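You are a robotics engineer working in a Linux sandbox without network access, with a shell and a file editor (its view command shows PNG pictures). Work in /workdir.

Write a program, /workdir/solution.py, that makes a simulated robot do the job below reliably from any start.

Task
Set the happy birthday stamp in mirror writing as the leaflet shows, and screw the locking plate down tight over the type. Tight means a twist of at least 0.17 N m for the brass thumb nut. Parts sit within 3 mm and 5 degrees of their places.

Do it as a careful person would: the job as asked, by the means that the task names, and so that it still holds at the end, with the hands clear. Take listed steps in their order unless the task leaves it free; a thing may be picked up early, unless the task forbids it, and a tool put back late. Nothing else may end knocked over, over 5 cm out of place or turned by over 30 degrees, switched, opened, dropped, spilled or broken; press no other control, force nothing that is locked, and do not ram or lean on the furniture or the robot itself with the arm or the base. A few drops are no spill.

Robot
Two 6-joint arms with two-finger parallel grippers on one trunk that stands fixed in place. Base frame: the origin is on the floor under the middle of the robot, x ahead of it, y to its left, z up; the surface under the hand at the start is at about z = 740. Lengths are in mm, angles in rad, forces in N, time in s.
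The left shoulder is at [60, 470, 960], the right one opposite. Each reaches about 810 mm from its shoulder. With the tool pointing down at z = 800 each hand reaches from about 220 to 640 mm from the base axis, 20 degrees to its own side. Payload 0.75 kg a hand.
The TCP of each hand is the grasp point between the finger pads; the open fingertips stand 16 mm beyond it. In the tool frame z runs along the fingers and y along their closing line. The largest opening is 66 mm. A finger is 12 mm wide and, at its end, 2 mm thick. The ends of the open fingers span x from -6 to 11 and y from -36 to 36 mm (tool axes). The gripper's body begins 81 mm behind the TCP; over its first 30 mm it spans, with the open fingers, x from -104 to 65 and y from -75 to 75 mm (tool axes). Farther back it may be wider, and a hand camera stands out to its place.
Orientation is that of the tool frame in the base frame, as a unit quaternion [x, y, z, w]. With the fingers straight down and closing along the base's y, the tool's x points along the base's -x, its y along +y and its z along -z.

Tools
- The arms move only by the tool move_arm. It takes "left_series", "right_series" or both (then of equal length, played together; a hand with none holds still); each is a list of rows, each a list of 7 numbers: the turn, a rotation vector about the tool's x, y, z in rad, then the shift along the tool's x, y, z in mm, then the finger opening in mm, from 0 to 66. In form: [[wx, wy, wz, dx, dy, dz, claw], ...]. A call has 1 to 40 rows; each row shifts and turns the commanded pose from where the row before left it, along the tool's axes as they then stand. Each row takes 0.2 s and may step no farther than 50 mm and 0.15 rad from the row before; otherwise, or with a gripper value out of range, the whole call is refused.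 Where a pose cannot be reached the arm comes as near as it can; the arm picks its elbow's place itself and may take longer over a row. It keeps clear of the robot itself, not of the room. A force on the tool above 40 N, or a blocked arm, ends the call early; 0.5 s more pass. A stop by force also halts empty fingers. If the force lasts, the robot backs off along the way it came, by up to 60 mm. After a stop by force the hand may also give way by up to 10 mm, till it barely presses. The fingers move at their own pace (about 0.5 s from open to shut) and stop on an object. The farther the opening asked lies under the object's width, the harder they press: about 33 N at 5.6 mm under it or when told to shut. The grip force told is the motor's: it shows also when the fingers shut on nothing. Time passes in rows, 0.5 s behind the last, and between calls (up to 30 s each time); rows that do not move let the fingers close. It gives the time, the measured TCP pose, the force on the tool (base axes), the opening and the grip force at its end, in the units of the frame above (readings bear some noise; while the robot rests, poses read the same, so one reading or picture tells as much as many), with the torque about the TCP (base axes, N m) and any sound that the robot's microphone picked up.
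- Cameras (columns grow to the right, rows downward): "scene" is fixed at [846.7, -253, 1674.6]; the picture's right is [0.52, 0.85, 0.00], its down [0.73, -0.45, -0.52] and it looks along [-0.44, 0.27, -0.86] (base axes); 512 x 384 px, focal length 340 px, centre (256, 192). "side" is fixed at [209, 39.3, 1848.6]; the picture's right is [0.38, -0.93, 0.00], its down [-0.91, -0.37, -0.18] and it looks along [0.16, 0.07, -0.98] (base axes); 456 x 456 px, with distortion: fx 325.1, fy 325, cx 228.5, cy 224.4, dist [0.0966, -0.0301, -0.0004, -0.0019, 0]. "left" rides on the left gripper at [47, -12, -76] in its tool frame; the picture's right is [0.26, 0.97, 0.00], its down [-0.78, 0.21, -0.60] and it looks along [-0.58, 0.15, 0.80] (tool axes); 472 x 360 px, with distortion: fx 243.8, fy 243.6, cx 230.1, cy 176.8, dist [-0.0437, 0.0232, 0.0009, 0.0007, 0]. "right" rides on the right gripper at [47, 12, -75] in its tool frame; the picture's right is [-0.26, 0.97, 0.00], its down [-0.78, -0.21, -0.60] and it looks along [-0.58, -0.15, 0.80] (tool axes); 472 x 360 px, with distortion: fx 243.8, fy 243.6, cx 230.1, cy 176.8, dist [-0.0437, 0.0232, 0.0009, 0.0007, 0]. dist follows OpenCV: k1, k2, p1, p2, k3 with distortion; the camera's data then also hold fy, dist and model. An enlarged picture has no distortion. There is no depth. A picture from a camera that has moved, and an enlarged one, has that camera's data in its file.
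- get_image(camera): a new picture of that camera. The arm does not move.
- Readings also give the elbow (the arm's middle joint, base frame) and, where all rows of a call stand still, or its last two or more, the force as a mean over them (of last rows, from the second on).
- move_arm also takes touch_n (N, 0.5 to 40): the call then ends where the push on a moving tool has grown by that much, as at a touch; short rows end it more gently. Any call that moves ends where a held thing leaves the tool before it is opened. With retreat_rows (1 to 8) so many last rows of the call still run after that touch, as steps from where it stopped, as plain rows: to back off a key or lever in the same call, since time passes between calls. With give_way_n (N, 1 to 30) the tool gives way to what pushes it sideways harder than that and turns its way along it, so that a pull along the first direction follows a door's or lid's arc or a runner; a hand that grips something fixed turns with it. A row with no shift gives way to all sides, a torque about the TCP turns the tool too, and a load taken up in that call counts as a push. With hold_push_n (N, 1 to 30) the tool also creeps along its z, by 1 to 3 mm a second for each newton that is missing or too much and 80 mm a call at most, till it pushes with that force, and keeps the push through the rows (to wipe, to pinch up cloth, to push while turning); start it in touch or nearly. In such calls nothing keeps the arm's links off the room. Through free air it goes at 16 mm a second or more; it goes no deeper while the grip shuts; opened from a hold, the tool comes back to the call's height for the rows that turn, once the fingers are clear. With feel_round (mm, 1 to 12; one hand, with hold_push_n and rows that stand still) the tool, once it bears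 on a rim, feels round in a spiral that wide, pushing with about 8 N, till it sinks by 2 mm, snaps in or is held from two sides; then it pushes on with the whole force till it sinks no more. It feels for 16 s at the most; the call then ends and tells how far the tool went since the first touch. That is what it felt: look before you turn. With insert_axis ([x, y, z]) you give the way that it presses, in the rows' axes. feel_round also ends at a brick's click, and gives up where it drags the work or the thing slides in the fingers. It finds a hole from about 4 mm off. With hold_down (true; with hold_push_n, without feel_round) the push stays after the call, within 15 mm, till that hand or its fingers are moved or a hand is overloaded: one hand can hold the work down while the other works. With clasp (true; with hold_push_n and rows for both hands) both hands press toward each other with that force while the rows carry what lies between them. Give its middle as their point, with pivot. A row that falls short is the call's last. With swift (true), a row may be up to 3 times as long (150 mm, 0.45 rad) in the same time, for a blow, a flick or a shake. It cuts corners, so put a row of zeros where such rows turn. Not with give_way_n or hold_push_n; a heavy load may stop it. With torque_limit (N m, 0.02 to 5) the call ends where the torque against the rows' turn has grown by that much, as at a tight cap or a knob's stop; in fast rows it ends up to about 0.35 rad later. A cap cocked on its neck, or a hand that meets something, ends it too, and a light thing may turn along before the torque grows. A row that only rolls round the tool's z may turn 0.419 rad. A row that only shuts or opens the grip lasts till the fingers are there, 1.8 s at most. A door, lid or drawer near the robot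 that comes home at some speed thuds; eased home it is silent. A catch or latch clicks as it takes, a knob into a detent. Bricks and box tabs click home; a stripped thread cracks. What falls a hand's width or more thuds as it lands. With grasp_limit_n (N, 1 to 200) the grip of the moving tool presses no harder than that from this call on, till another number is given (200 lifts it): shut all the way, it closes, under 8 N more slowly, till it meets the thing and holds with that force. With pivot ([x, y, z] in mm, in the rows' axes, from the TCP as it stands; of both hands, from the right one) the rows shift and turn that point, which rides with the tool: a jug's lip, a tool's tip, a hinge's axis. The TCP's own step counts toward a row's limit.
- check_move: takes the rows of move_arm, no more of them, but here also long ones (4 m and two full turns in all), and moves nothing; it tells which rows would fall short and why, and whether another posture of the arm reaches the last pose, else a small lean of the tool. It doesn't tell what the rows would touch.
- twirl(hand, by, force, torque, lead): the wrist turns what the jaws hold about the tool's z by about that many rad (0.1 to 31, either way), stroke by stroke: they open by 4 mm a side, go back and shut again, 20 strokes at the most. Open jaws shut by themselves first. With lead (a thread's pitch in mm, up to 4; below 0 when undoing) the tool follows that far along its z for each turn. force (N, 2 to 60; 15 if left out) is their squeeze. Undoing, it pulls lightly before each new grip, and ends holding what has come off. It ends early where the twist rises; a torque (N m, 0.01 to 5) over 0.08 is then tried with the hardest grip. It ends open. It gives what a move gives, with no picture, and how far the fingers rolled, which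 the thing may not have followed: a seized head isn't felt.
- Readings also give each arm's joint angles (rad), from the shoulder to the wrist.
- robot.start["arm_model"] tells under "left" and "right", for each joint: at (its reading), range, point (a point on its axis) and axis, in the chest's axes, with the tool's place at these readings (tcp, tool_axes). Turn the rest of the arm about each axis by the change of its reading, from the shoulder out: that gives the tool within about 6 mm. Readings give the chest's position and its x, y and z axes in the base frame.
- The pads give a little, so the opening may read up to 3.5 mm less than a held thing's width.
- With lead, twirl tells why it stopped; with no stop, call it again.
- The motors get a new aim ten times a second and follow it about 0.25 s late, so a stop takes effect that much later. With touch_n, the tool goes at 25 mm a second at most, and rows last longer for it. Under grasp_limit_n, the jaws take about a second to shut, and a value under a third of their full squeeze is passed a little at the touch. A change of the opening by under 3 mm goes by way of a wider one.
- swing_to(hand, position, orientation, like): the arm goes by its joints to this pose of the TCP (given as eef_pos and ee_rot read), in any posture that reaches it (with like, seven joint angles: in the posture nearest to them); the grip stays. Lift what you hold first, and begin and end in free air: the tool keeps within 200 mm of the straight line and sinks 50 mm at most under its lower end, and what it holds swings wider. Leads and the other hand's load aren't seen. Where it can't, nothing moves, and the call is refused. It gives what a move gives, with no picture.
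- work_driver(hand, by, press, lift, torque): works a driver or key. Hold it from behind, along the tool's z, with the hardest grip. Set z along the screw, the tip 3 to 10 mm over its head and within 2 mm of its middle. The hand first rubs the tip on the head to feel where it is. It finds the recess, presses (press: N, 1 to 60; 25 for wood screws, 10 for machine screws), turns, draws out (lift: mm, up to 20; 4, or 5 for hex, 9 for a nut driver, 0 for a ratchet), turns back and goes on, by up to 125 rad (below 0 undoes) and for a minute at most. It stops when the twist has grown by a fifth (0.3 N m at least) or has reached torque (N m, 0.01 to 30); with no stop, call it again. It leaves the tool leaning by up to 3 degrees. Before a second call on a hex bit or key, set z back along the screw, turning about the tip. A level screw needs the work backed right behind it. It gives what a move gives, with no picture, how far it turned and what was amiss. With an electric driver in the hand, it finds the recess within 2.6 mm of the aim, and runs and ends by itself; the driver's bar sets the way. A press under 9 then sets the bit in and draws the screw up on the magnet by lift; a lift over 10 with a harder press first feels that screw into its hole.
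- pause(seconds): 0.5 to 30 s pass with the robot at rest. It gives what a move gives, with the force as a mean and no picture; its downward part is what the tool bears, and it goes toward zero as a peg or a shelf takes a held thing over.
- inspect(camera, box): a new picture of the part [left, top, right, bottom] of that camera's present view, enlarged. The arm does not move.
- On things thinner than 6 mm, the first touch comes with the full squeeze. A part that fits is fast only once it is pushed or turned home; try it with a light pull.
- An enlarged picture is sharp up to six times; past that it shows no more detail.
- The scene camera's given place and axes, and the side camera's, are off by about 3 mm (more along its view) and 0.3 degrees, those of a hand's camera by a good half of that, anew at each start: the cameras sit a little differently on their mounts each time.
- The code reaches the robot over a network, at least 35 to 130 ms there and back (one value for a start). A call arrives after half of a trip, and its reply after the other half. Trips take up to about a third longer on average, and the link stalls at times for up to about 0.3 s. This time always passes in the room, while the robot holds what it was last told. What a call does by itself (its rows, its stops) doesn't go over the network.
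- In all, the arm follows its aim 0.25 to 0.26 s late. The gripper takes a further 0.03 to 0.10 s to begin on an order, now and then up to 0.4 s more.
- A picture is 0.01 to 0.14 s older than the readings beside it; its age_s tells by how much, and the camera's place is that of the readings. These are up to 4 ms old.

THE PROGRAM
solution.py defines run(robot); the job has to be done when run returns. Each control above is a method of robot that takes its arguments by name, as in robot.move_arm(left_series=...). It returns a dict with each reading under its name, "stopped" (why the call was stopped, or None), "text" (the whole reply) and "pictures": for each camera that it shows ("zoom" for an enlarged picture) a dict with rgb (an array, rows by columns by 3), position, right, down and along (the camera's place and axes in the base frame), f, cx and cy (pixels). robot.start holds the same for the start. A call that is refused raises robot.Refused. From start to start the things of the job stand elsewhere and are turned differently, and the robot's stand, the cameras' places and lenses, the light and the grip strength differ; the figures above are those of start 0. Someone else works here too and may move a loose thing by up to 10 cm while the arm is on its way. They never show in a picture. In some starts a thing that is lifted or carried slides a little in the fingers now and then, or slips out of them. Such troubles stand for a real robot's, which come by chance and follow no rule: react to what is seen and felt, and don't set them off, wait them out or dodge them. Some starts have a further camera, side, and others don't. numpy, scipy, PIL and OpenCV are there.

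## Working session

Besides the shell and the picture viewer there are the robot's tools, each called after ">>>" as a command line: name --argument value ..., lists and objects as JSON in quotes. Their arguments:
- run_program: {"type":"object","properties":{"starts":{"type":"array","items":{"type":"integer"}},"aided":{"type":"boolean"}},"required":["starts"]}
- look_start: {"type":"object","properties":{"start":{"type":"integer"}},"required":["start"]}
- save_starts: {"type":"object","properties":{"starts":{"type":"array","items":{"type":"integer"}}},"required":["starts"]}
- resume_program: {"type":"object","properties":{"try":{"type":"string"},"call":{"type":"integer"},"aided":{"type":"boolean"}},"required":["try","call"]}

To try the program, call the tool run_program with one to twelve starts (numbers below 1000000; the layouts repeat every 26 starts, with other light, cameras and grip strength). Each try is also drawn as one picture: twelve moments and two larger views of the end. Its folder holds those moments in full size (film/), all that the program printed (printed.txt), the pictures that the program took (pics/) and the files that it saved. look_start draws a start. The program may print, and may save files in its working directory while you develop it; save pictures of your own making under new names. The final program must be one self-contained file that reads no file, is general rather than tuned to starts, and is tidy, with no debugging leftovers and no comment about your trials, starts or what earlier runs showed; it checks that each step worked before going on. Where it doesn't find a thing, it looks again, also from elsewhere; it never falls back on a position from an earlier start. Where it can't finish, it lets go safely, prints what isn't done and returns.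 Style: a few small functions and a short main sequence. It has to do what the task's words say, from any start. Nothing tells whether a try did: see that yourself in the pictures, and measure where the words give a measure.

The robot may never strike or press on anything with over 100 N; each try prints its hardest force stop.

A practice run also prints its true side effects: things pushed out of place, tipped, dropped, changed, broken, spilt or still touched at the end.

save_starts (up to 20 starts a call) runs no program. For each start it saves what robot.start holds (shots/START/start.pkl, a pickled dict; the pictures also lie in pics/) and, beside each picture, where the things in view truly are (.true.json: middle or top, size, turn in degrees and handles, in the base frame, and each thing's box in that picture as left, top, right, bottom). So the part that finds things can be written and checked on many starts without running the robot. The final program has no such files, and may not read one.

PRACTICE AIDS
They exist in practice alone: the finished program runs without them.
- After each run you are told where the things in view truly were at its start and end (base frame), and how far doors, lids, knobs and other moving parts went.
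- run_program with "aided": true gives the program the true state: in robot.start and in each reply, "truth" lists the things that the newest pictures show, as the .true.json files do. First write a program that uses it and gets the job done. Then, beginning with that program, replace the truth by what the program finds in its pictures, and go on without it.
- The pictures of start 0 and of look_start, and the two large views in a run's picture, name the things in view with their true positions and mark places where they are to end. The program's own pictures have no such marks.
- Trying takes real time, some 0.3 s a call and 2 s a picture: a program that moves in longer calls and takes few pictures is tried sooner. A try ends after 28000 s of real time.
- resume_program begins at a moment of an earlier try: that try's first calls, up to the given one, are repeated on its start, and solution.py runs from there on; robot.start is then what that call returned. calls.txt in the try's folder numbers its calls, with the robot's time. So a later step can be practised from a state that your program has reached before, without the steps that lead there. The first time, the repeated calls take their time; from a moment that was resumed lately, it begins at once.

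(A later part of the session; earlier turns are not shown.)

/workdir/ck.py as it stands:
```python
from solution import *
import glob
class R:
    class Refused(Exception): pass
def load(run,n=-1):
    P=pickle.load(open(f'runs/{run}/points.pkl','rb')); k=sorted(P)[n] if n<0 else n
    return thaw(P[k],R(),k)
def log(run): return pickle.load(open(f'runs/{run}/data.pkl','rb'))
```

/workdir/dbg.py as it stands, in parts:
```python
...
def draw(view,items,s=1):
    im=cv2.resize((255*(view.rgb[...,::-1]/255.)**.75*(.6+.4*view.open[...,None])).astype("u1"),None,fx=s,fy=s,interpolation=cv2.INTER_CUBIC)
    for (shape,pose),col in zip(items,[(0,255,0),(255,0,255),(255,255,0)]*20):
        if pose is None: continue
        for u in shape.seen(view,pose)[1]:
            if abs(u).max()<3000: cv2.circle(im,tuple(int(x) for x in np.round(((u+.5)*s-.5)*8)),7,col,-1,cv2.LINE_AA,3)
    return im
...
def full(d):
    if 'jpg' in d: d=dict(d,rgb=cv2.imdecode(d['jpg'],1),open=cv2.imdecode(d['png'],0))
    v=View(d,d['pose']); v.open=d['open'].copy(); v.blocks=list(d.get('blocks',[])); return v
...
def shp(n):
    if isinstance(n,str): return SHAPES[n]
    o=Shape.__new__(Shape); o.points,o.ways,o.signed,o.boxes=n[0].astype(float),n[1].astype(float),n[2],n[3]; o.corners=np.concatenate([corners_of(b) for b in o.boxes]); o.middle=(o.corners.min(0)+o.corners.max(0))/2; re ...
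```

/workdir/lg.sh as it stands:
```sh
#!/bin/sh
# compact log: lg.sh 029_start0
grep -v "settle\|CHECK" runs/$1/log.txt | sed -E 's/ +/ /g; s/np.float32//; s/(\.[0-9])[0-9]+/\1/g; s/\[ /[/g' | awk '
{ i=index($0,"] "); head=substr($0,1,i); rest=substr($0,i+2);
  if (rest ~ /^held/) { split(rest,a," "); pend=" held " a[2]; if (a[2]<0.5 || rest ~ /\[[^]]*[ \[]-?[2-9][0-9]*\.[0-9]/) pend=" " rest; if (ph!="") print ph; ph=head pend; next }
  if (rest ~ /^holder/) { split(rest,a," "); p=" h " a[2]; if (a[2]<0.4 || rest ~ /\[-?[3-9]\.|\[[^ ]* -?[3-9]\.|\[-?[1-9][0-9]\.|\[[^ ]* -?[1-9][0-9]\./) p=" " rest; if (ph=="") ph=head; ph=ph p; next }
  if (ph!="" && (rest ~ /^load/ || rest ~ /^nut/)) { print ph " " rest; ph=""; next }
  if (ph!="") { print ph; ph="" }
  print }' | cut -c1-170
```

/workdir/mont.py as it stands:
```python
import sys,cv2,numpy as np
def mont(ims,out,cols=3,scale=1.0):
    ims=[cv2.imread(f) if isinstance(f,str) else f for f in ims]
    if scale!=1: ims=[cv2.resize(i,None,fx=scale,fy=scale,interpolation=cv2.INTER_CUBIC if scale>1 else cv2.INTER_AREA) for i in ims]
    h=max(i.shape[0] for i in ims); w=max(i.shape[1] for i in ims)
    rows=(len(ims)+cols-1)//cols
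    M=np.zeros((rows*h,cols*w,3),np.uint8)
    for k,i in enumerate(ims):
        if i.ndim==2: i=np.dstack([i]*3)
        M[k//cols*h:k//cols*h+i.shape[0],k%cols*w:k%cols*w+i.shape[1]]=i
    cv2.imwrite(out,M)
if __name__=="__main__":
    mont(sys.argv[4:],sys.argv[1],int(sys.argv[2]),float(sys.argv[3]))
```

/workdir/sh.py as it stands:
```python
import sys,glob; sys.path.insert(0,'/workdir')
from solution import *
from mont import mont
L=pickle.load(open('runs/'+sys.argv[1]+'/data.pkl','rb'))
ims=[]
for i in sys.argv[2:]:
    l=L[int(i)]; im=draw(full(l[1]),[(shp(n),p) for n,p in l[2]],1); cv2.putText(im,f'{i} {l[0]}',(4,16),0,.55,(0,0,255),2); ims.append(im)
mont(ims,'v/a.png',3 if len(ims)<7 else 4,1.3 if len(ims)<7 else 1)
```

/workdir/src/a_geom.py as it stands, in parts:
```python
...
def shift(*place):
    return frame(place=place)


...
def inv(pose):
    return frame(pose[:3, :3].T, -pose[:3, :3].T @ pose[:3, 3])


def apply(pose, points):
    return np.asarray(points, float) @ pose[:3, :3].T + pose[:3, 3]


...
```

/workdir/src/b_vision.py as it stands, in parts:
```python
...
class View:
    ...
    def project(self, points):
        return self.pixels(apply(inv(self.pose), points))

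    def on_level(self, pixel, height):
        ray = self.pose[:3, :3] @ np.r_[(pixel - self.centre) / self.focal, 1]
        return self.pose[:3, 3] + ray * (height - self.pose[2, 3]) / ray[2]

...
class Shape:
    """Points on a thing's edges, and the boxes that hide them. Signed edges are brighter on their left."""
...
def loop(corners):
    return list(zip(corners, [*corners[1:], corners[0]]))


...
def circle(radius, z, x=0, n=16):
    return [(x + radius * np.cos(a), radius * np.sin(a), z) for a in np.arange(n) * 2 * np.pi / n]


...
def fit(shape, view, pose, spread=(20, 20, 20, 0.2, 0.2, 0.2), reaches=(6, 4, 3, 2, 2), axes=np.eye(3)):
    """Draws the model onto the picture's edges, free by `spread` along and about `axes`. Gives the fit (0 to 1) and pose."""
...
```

View /workdir/v/a.png

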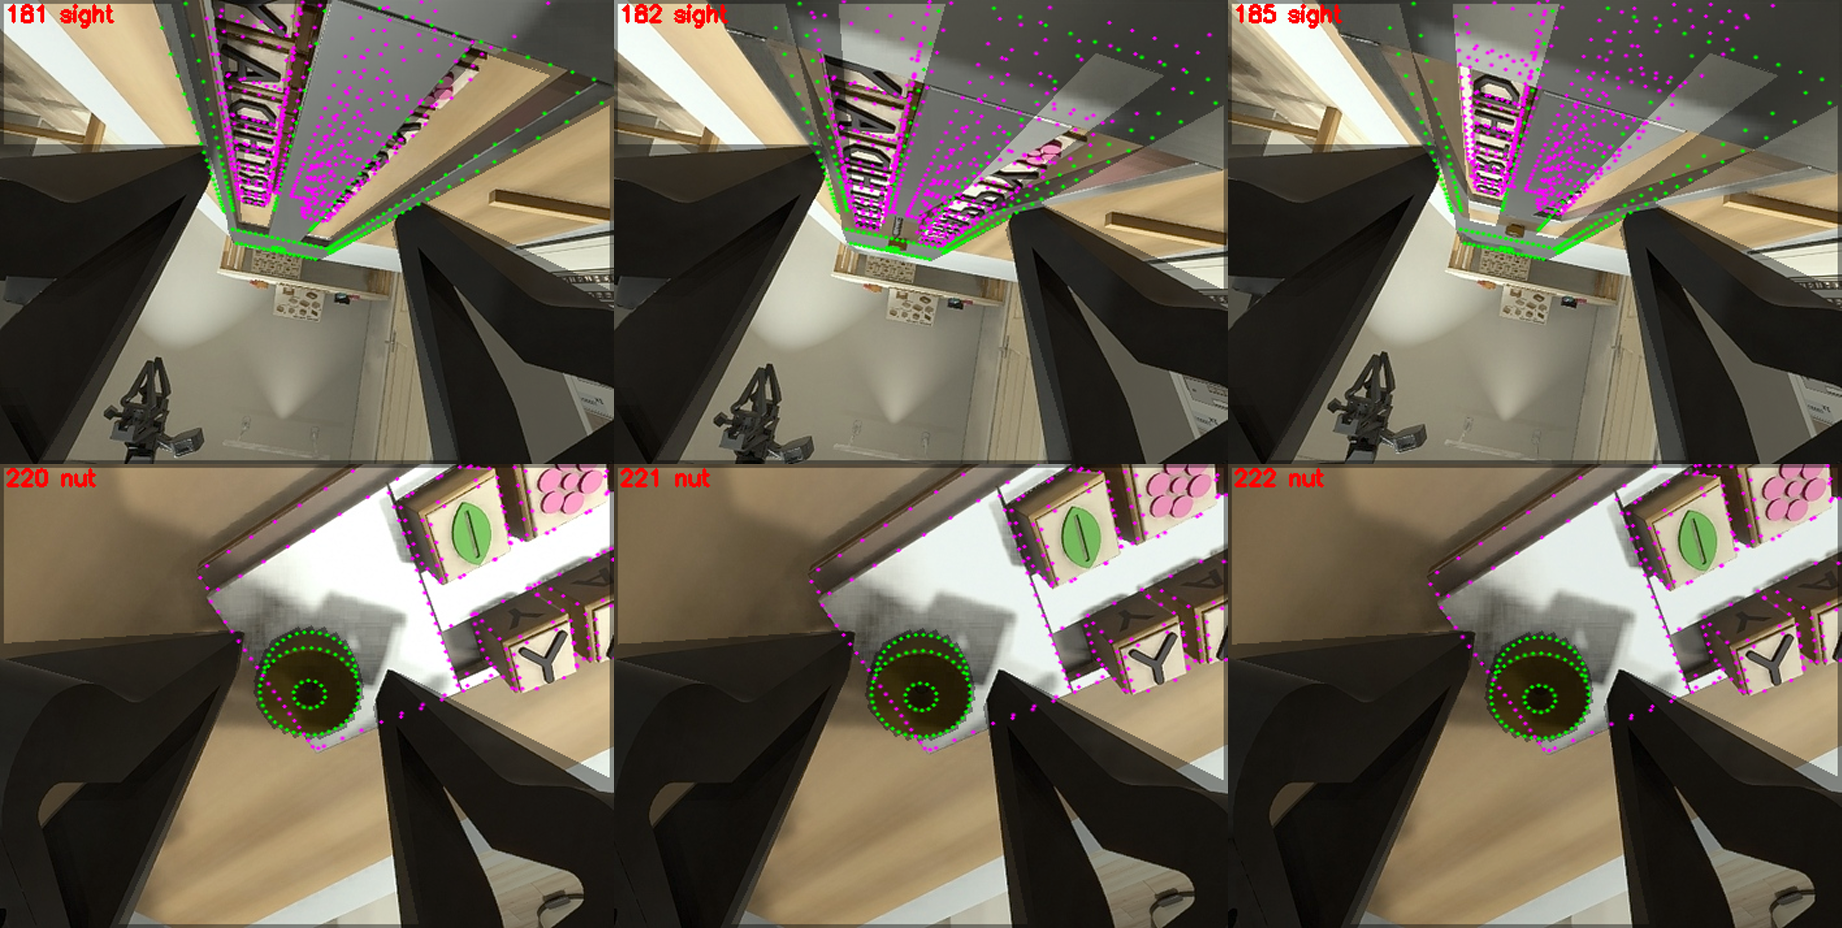

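```bash
cd /workdir; ./lg.sh 031_start12 | sed -n '186,260p' | grep -v "SET [A-Za-z]* 0.[4-9].* 0.[7-9] " | cut -c1-140 | head -40; echo; ./lg.sh 031_start7 | awk '/t1381 c703/{p=1} p' | grep -v " nut 0\.[4-9]\|stroke 2.7\|witness\|line" | uniq -f3 | sed -n '4,50p' | cut -c1-140
```

```text
[162 t884 c445] held 0.5 h 0.5 load [0.7 0.1 -0.0 0.2 -0.5 -0.4]
[163 t888 c448] h 0.5
[164 t892 c450] h 0.5
[165 t897 c452] h 0.5
[166 t897 c452] SET I 0.2 [-0.5 -2.6 3.7 -0.6 0.4 -0.0] 0.3 P
[166 t900 c454] h 0.5
[167 t900 c454] SET I 0.1 [-3.1 -1.9 -1.1 -1.0 -0.8 1. ] 0.5 P
[167 t900 c454] look round visit
[168 t904 c456] plan None [425. -99. 774.] right 10.6 False tilt 4.2 31
[169 t912 c458] hover 0.2 [-0.6 1.9 2.1 -0.4 1.5 -2.1]
[170 t912 c458] look round visit
[171 t916 c460] plan None [430. -93. 768.] right 10.8 False tilt 11.8 37
[172 t924 c462] hover 0.2 [-1.9 10.3 -1.4 -2.3 2.9 -1.3]
[173 t924 c462] look round visit
[174 t929 c464] plan None [429. -93. 768.] right 11.1 False tilt 10.5 37
[175 t937 c466] hover 0.3 [-1.7 10.4 -0.2 -1.6 3.1 -1.3]
[176 t937 c466] look round visit
[177 t943 c468] plan None [425. -99. 769.] right 25.1 False tilt 37.6 21
[178 t952 c470] hover 0.1 [1.7 1.3 3.9 0.6 3.5 0.2 ]
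[179 t952 c470] look round visit
[180 t959 c472] plan None [429. -92. 766.] right 10.9 False tilt 11.4 37
[181 t968 c474] hover 0.2 [-2.5 9.8 -2.6 -2.0 2.8 -1.2]
[182 t968 c474] look round visit
[183 t972 c476] plan None [429. -93. 772.] right 10.9 False tilt 10.6 37
[184 t980 c478] hover 0.1 [-2.3 -3.6 -7.7 0. 2.1 -0.1]
[185 t980 c478] plan None [423. -103. 773.] right 25.9 False tilt 16.3 151
[186 t986 c480] hover 0.2 [-0.4 2.1 5.9 2.2 -1. 2.6]
[187 t986 c480] plan None [424. -101. 771.] right 150.1 False tilt 6.9 7
[188 t992 c482] hover 0.3 [1.2 0.4 1. -1.1 -1.8 -2.3]
[189 t992 c482] look round visit
[190 t997 c484] plan None [429. -92. 769.] right 10.9 False tilt 10.8 37
[191 t1005 c486] hover 0.1 [-1.3 -0.7 0.2 -1.3 2.3 7.8]
[192 t1005 c486] look round visit
[192 t1010 c487] resync [4.0 -6.9 30. -1.5 -18.1 -3.1]
[193 t1011 c489] plan None [429. -92. 769.] right 11.1 False tilt 10.4 37
[194 t1019 c491] hover 0.3 [-2.3 11.1 -2.0 -1.0 2.7 -1.2]
[195 t1019 c491] look round visit
[196 t1025 c493] plan None [429. -93. 769.] right 11.2 False tilt 10.6 37
[197 t1033 c495] hover 0.3 [-2.2 10.6 -1.4 -1.2 2.8 -0.4]
[198 t1033 c495] look round visit

[253 t1394 c709] held 0.6 h 0.6 load [3.1 -1.4 39.2 -0.0 1.0 -0.1]
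[254 t1399 c712] held 0.7 h 0.6 load [1.3 -1.7 29.1 -0.6 -0.6 0.1]
[255 t1402 c714] held 0.7 h 0.6 load [2.8 -2.0 30.3 -0.5 -1.0 -0.1]
[256 t1405 c716] held 0.7 [-0.3 -0.0 -0.6 0.1 6.2 -0.1 ] 58.2 h 0.6 load [0.4 -0.0 17.7 0.3 6.1 -0.1]
[257 t1410 c718] held 0.7 h 0.6 load [1.9 -0.6 12.1 0.6 5.8 -0.3]
[258 t1415 c720] held 0.6 [1.4 0.1 0.5 0.2 -2.6 -0.2] 58.2 h 0.6 load [2.9 -0.7 2.0 0.7 3.3 -0.5 ]
[259 t1419 c723] h 0.6
[260 t1419 c723] SET plate 0.7 [-1.1 0.3 -0.2 -1. 0.0 -0.2 ] 0 None
[260 t1419 c723] plan nut [590. -168. 747.] right 7.6 True tilt 9.5 232
[261 t1423 c725] hover 0.6 [-1.4 -5.9 3.3 1.0 -0.4 -0.0]
[261 t1429 c730] held 0.5 [-3.5 -2.9 0.3 -16.8 17.1 -0.0] 23.8
[262 t1440 c733] held 0.5 h 0.5 load [1.7 0.7 22.6 -0.1 -0.2 -0.4]
[263 t1444 c735] held 0.6 h 0.5 load [1.7 0.0 2.5 -0.3 -0.2 0.2]
[264 t1449 c737] held 0.6 h 0.6 load [-3.0 -2.1 -5.8 0.3 0.4 0.2]
[265 t1456 c740] h 0.5 nut 0.1 [111.5 9.9 30.0 0.3 -0.2 1.2] [2.1 0.5 19.9]
[266 t1472 c744] h 0.5 nut 0.1 [107.1 3.2 26.4 0.1 0.2 0.2] [6.1 0.3 40.0]
[267 t1476 c747] h 0.5 nut 0.1 [107.4 3.3 25.9 0.0 0.1 -0.0] [6.0 1.1 39.8]
[268 t1480 c750] h 0.5 nut 0.1 [108.1 3.0 25.1 0.0 0.2 0.0] [5.2 0.0 42.0]
[269 t1493 c756] h 0.6
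[270 t1493 c756] has nut 0.1 [0.7 -0.1 0.0 -0. -0.0 0. ]
[270 t1493 c756] look round visit
[271 t1497 c758] plan nut [564. 159. 745.] left 16.5 False tilt 29.3 28
[272 t1506 c761] hover 0.0 [-7.1 -3.0 -9. 0.2 -0.1 -0.0]
[273 t1506 c761] look round visit
[277 t1528 c769] plan nut [498. 232. 745.] left 16.8 False tilt 30.0 137
[278 t1534 c771] hover 0.7 [-3.2 0.6 6.2 0.7 -0.6 -0.0]
[278 t1540 c776] held 0.6
[279 t1540 c776] rest 212 9.7
[279 t1548 c778] held 0.6
[279 t1548 c778] rest 2 6.0
[279 t1550 c779] put [0.5 -1.7 -2.9 -0.2 -0.3 0.1]
[280 t1556 c783] hover 0.7 [-0.5 -0.3 -2.6 -0.0 -0.0 -0. ]
[280 t1556 c783] plan nut [357. 146. 751.] right 15.9 False tilt 30.0 6
[281 t1567 c786] hover 0.6 [0.6 -3.3 0.5 -0.5 -0.1 -0. ]
[281 t1573 c790] held 0.7
[282 t1573 c790] rest 0 2.5
[282 t1579 c792] held 0.7
[282 t1579 c792] rest 0 2.3
[282 t1581 c793] put [-0.3 -1.2 0.5 -0.2 0.2 -0.0]
[283 t1586 c797] hover 0.6 [0.0 -2.3 -1.1 -0.4 1.4 -0. ]
[283 t1586 c797] plan nut [356. -236. 753.] right 0.3 True tilt 1.4 77
[284 t1591 c799] hover 0.6 [1.3 3.0 -1.2 -0.7 0.8 0.0]
[284 t1597 c804] held 0.6 [-1.0 -0.3 2.6 -0.2 0.0 -0. ] 23.7
[285 t1601 c806] held 0.6 h 0.5 load [0.6 0.1 24.4 0.0 0.5 -0.0]
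[286 t1608 c808] held 0.6 h 0.5 load [-2. -1.1 3.9 -0.0 -0.0 -0.1]
[287 t1612 c810] held 0.6 holder 0.3 [-1.8 0.3 0.2 0.0 -0.1 -0.0] load [0.0 0.7 -5.0 0.5 -0.3 -0.1]
[298 t1740 c853] stopped stopped in row 20 (right hand): the torque grew by the amount asked; the commanded pose is now the measured one
```

```bash
cd /workdir; python sh.py 031_start12 123 124 164 167 168 170; cp v/a.png v/b.png; python sh.py 031_start7 260 263 264 265 269 270
```

```text
(no output)
```

View /workdir/v/b.png

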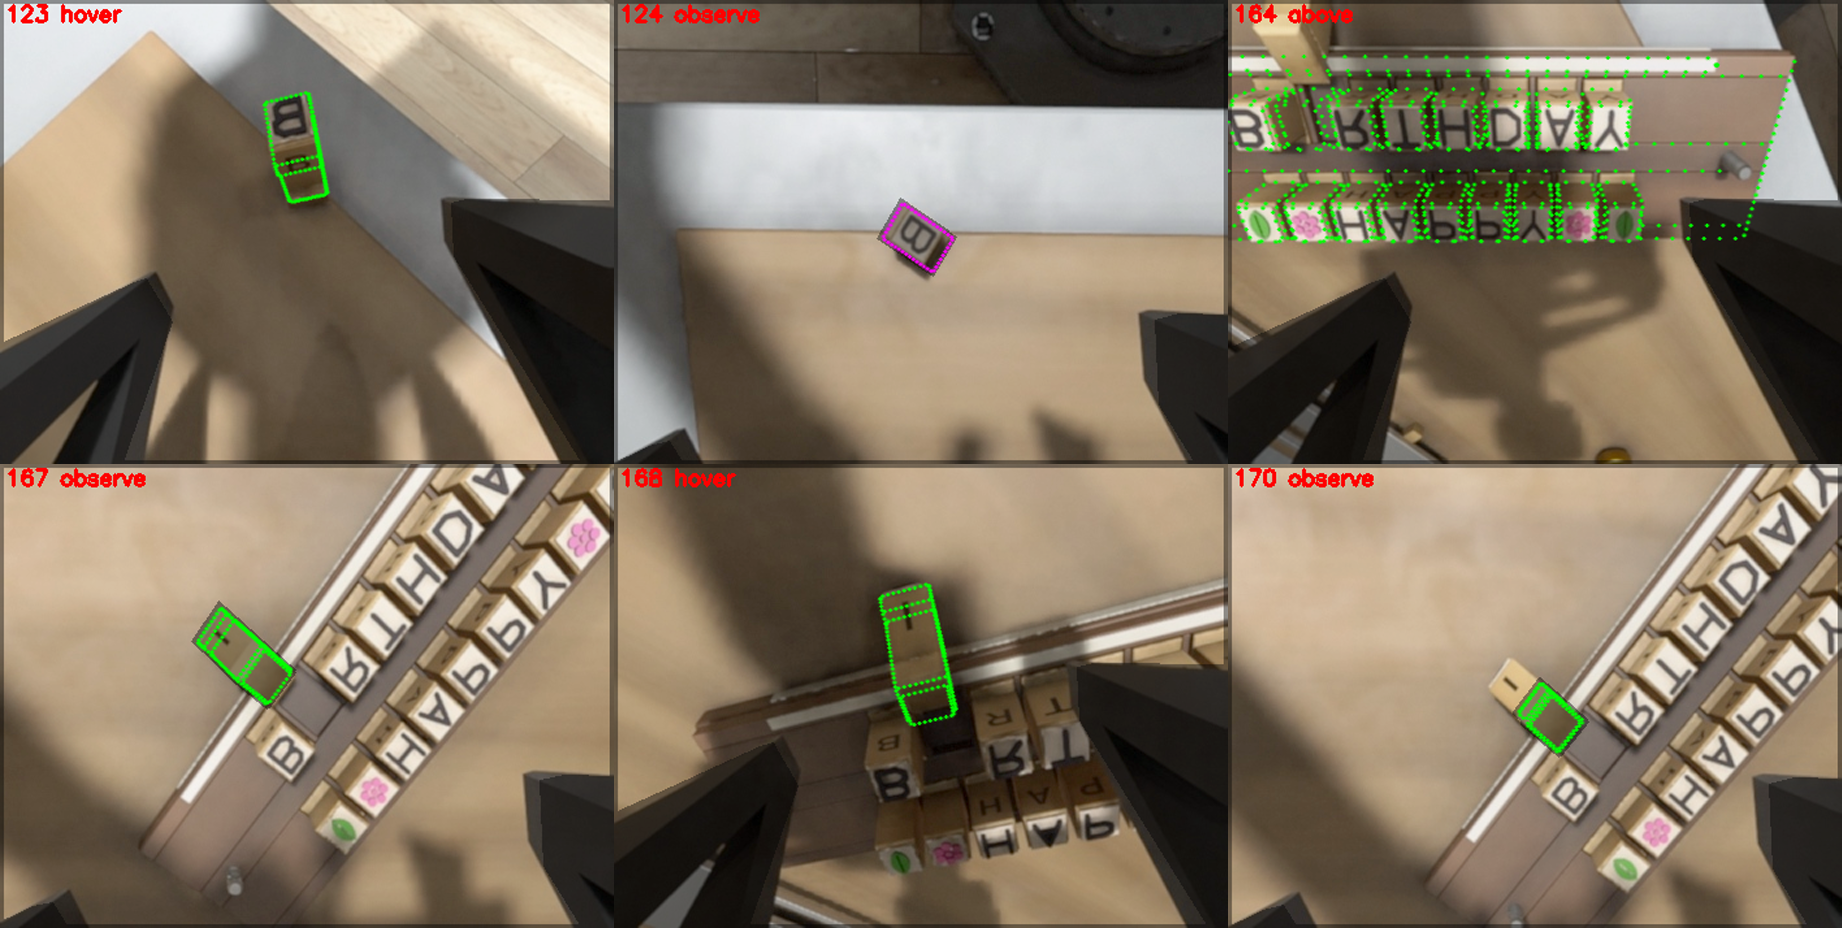

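View /workdir/v/a.png

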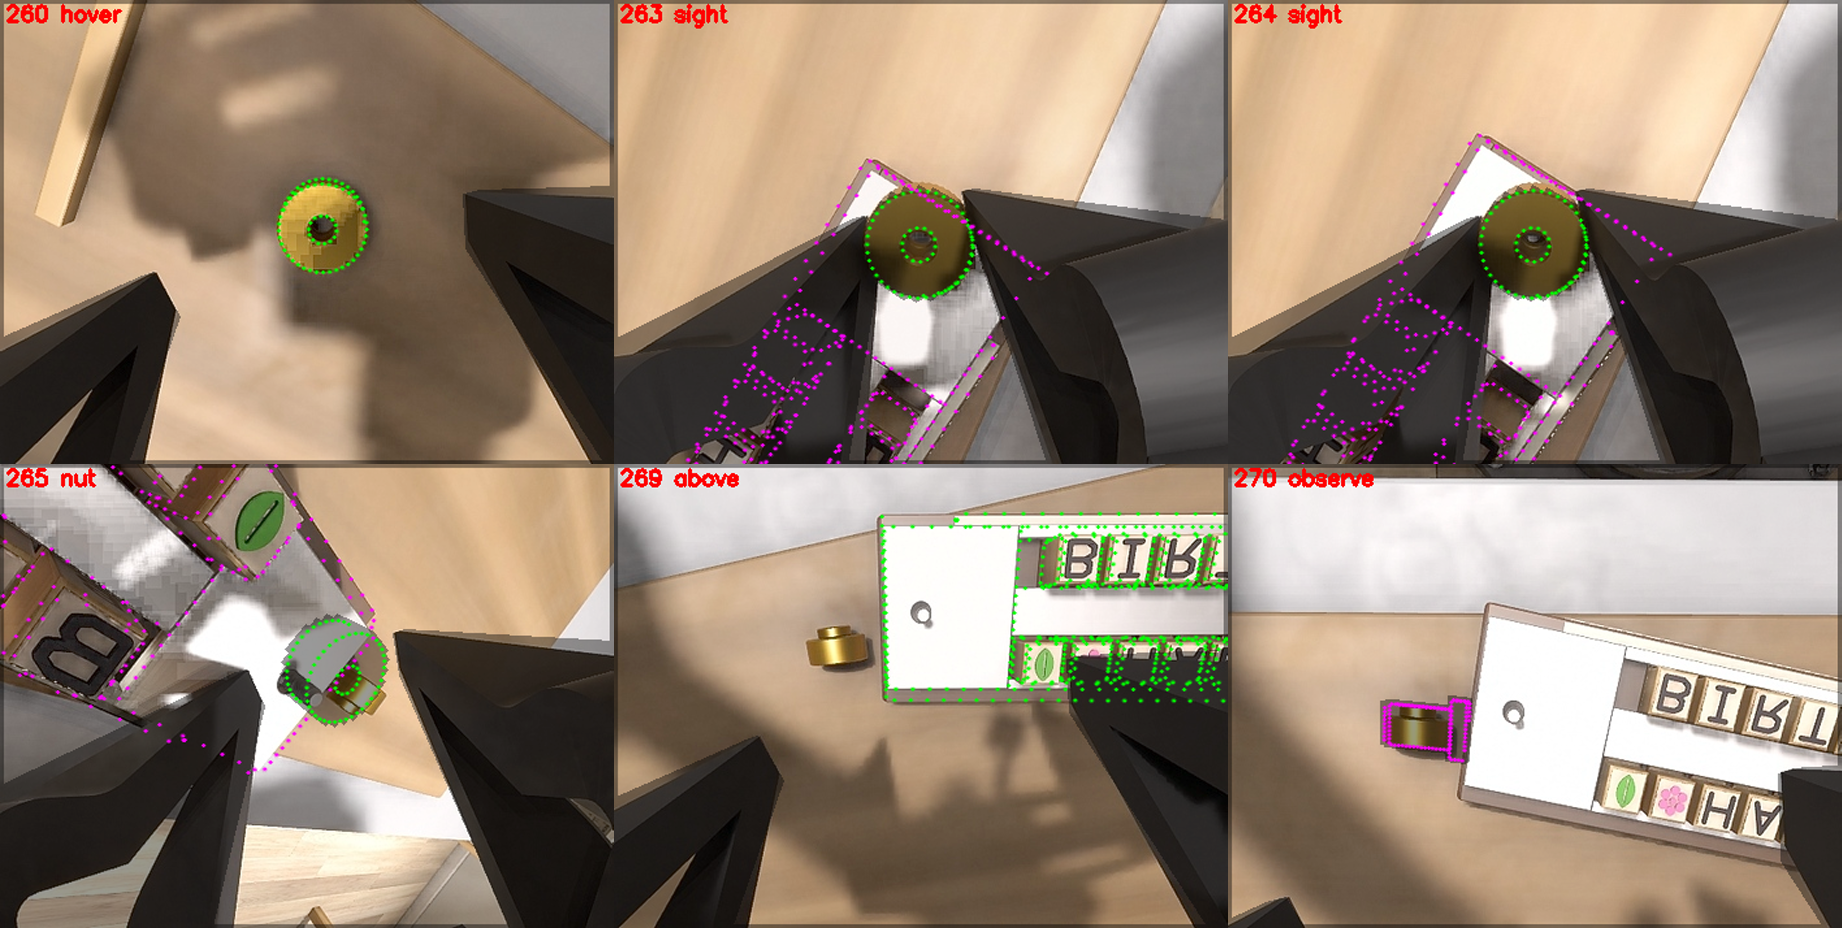

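```bash
cd /workdir; python sh.py 031_start12 122 129 130 131 133 134; cp v/a.png v/b.png; python - <<'EOF'
from ck import *
from mont import mont
L=log('031_start7')
ims=[]
def crop(i,c,h=60,s=3.5,ov=False):
    v=full(L[i][1]); im=draw(v,[(shp(n),p) for n,p in L[i][2]] if ov else [],1); x,y=map(int,c); im=im[max(0,y-h):y+h,max(0,x-h):x+h]; im=cv2.resize(im,None,fx=s,fy=s,interpolation=cv2.INTER_CUBIC); cv2.putText(im,str(i),(4,16),0,.6,(0,0,255),2); return im
ims=[crop(261,(236,180),100,2.1,True),crop(269,(170,143),40,5.25),crop(270,(150,198),40,5.25),crop(265,(270,180),40,5.25)]
mont(ims,'v/a.png',4,1)
for i,c in ((269,(170,143)),(270,(150,198))):
    v=full(L[i][1]); p=v.on_level(np.array(c,float),761.5); print(p,v.pose[:3,3],v.focal/apply(inv(v.pose),p)[2])
EOF
```

```text
[ 370.73 -187.02  761.5 ] [ 362.82 -150.14  966.52] 1.8216663972802059
[ 367.34 -182.39  761.5 ] [ 358.81 -139.7  1063.76] 2.0081011715392982
```

View /workdir/v/b.png

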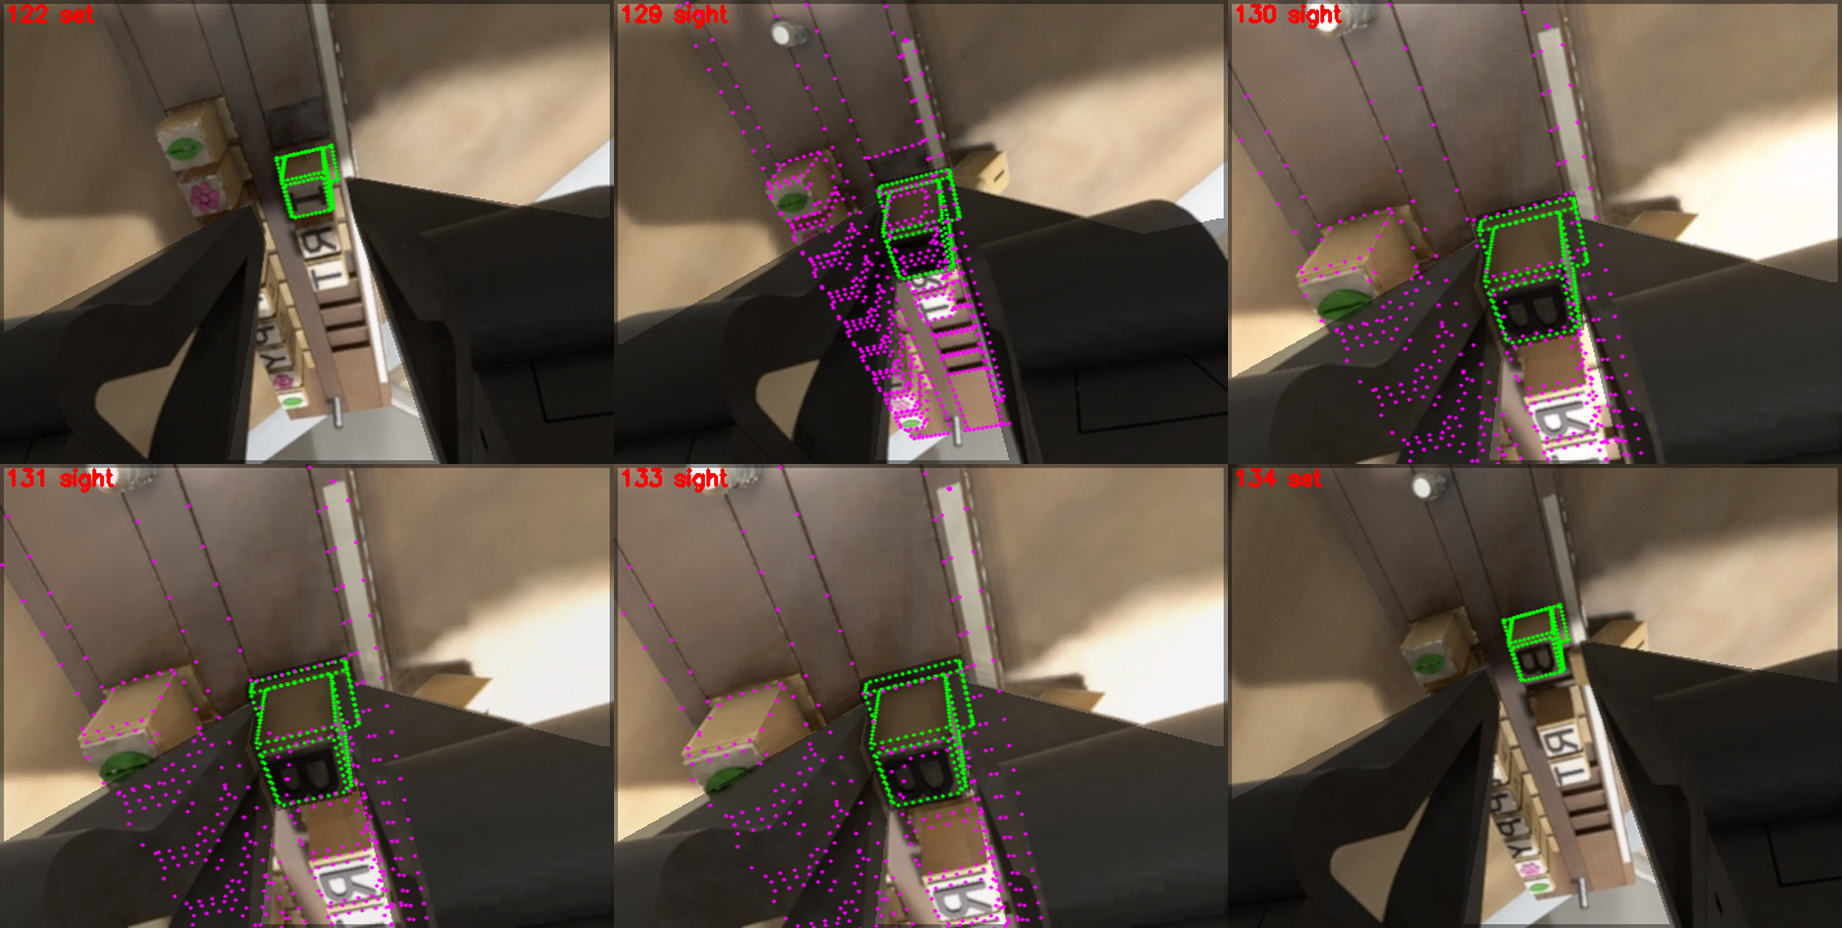

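View /workdir/v/a.png

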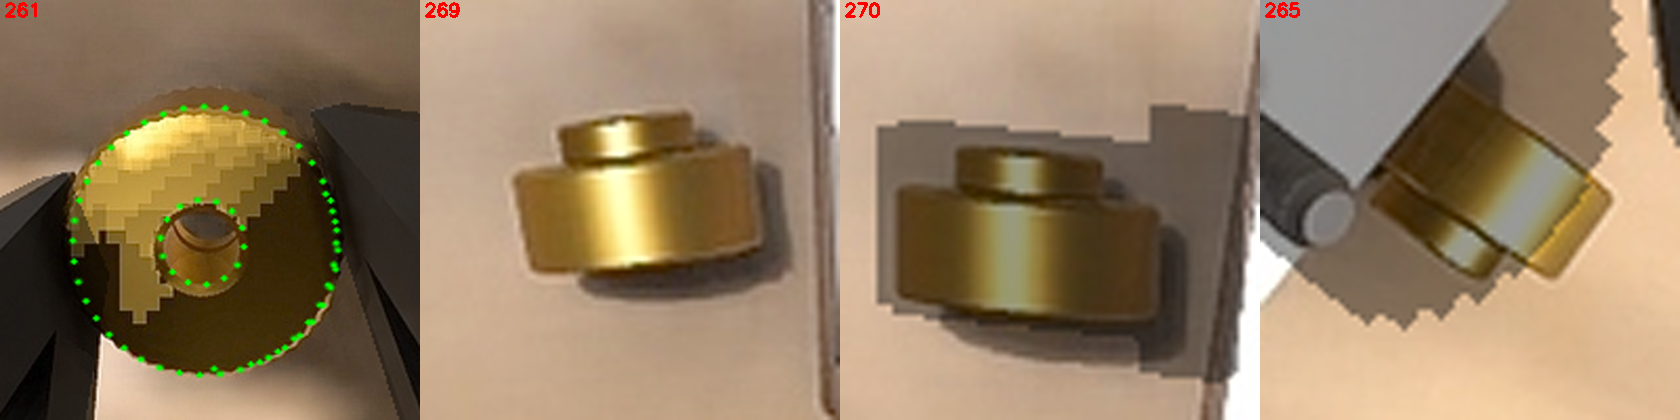

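```bash
cd /workdir; cat > an40.py <<'EOF'
from ck import *
def nut(R,T=10,r=4.1):
    return Shape([line for z in (0,T) for line in loop(circle(R,z,n=40))+loop(circle(r,z,n=14))],[[(-x,-y,0),(x,y,T)] for x,y,_ in circle(R,0,n=24)[1:6]],3)
D=[]
for run in ('031_start1','031_start15','031_start7','030_start19','030_start7'):
    for i,l in enumerate(log(run)):
        if l[0] in('hover','nut','observe','lifted'):
            for n,p in l[2]:
                if n=='NUT' and p[2,2]>.97:
                    v=full(l[1]); u=v.project(p[:3,3])
                    if (u>40).all() and (u<v.size-40).all() and (l[0]!='observe' or i<42) and (l[0] in('observe',) or l[0]=='lifted' or l[3]>.5): D.append((l[0],l[1],p,l[2][1][1] if l[0]=='nut' else None))
print(len(D))
for R,T in ((12.6,10),(12.3,10),(12.0,10),(12.0,9),(12,11),(11.8,10)):
    S=nut(R,T); out={}
    for tag,d,p,H in D:
        v=full(dict(d)); 
        if tag in('nut','observe'): v.open[3:-3,3:-3]=1
        c=v.pose[:3,3]; top=apply(p,10*Z); q=shift(*(c-top)*(1-R/12.6))@p@shift(0,0,10-T)
        s,q=fit(S,v,q,(5,5,9,.01,.01,.01),(3,2,2,2))
        t=apply(q,T*Z)
        out.setdefault(tag,[]).append([s,*(apply(inv(H),t) if H is not None else t)])
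    line=f"R{R} T{T}"
    for tag in ('observe','hover'):
        a=np.array(out[tag]); a=a[a[:,0]>.4]; line+=f" | {tag} n{len(a)} s{a[:,0].mean():.3f} top {np.median(a[:,3]):.1f}"
    a=np.array(out['nut']); line+=f" | stud s{a[:,0].mean():.3f} |x|{np.median(abs(a[:,1])):.1f} y{np.median(a[:,2]):.1f} top min {np.percentile(a[:,3],4):.1f} max {np.percentile(a[:,3],92):.1f}"
    print(line)
EOF
python an40.py
```

```text
145
R12.6 T10 | observe n10 s0.828 top 746.7 | hover n22 s0.725 top 756.7 | stud s0.665 |x|111.8 y-1.3 top min 34.2 max 40.1
R12.3 T10 | observe n10 s0.837 top 753.8 | hover n22 s0.743 top 759.4 | stud s0.670 |x|111.3 y-0.3 top min 36.1 max 42.0
R12.0 T10 | observe n10 s0.837 top 761.0 | hover n22 s0.754 top 762.2 | stud s0.672 |x|110.9 y0.2 top min 37.7 max 43.9
R12.0 T9 | observe n10 s0.813 top 761.6 | hover n22 s0.741 top 762.6 | stud s0.682 |x|110.7 y0.6 top min 38.6 max 44.1
R12 T11 | observe n10 s0.837 top 760.2 | hover n22 s0.736 top 761.8 | stud s0.643 |x|110.9 y0.1 top min 37.1 max 43.8
R11.8 T10 | observe n10 s0.832 top 765.8 | hover n22 s0.752 top 764.0 | stud s0.669 |x|110.6 y0.7 top min 38.6 max 45.1
```

```bash
cd /workdir; for r in 030_start7 031_start7 028_start0; do echo == $r; grep "  nut \|stroke" runs/$r/log.txt | sed -E 's/ +/ /g; s/\[ /[/g' | awk '/ nut /{z=$8;x=$6; next} {printf "%s z%s->%s; ", substr(x,2,4),z,$5}'; echo; done | cut -c1-600
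```

```text
== 030_start7
111. z31.27->2.75; 111. z30.07->2.75; 111. z28.39->2.75; 111. z28.94->2.75; 111. z27.4->2.75; 111. z26.56->2.75; 111. z25.15->2.75; 111. z24.83->0.07; 111. z24.32->-2.71; -112 z29.47->2.75; -112 z29.06->2.75; -111 z28.45->2.75; -112 z26.95->2.75; -113 z26.21->2.75; -111 z25.39->-0.75; -114 z25.43->-2.66; 
== 031_start7
111. z30.41->2.75; 111. z29.46->2.75; 111. z28.19->2.75; 111. z28.2->2.75; 111. z26.79->2.75; 111. z25.83->2.75; 111. z25.32->2.75; 111. z24.54->-0.11; 111. z24.37->-2.71; 
== 028_start0
```

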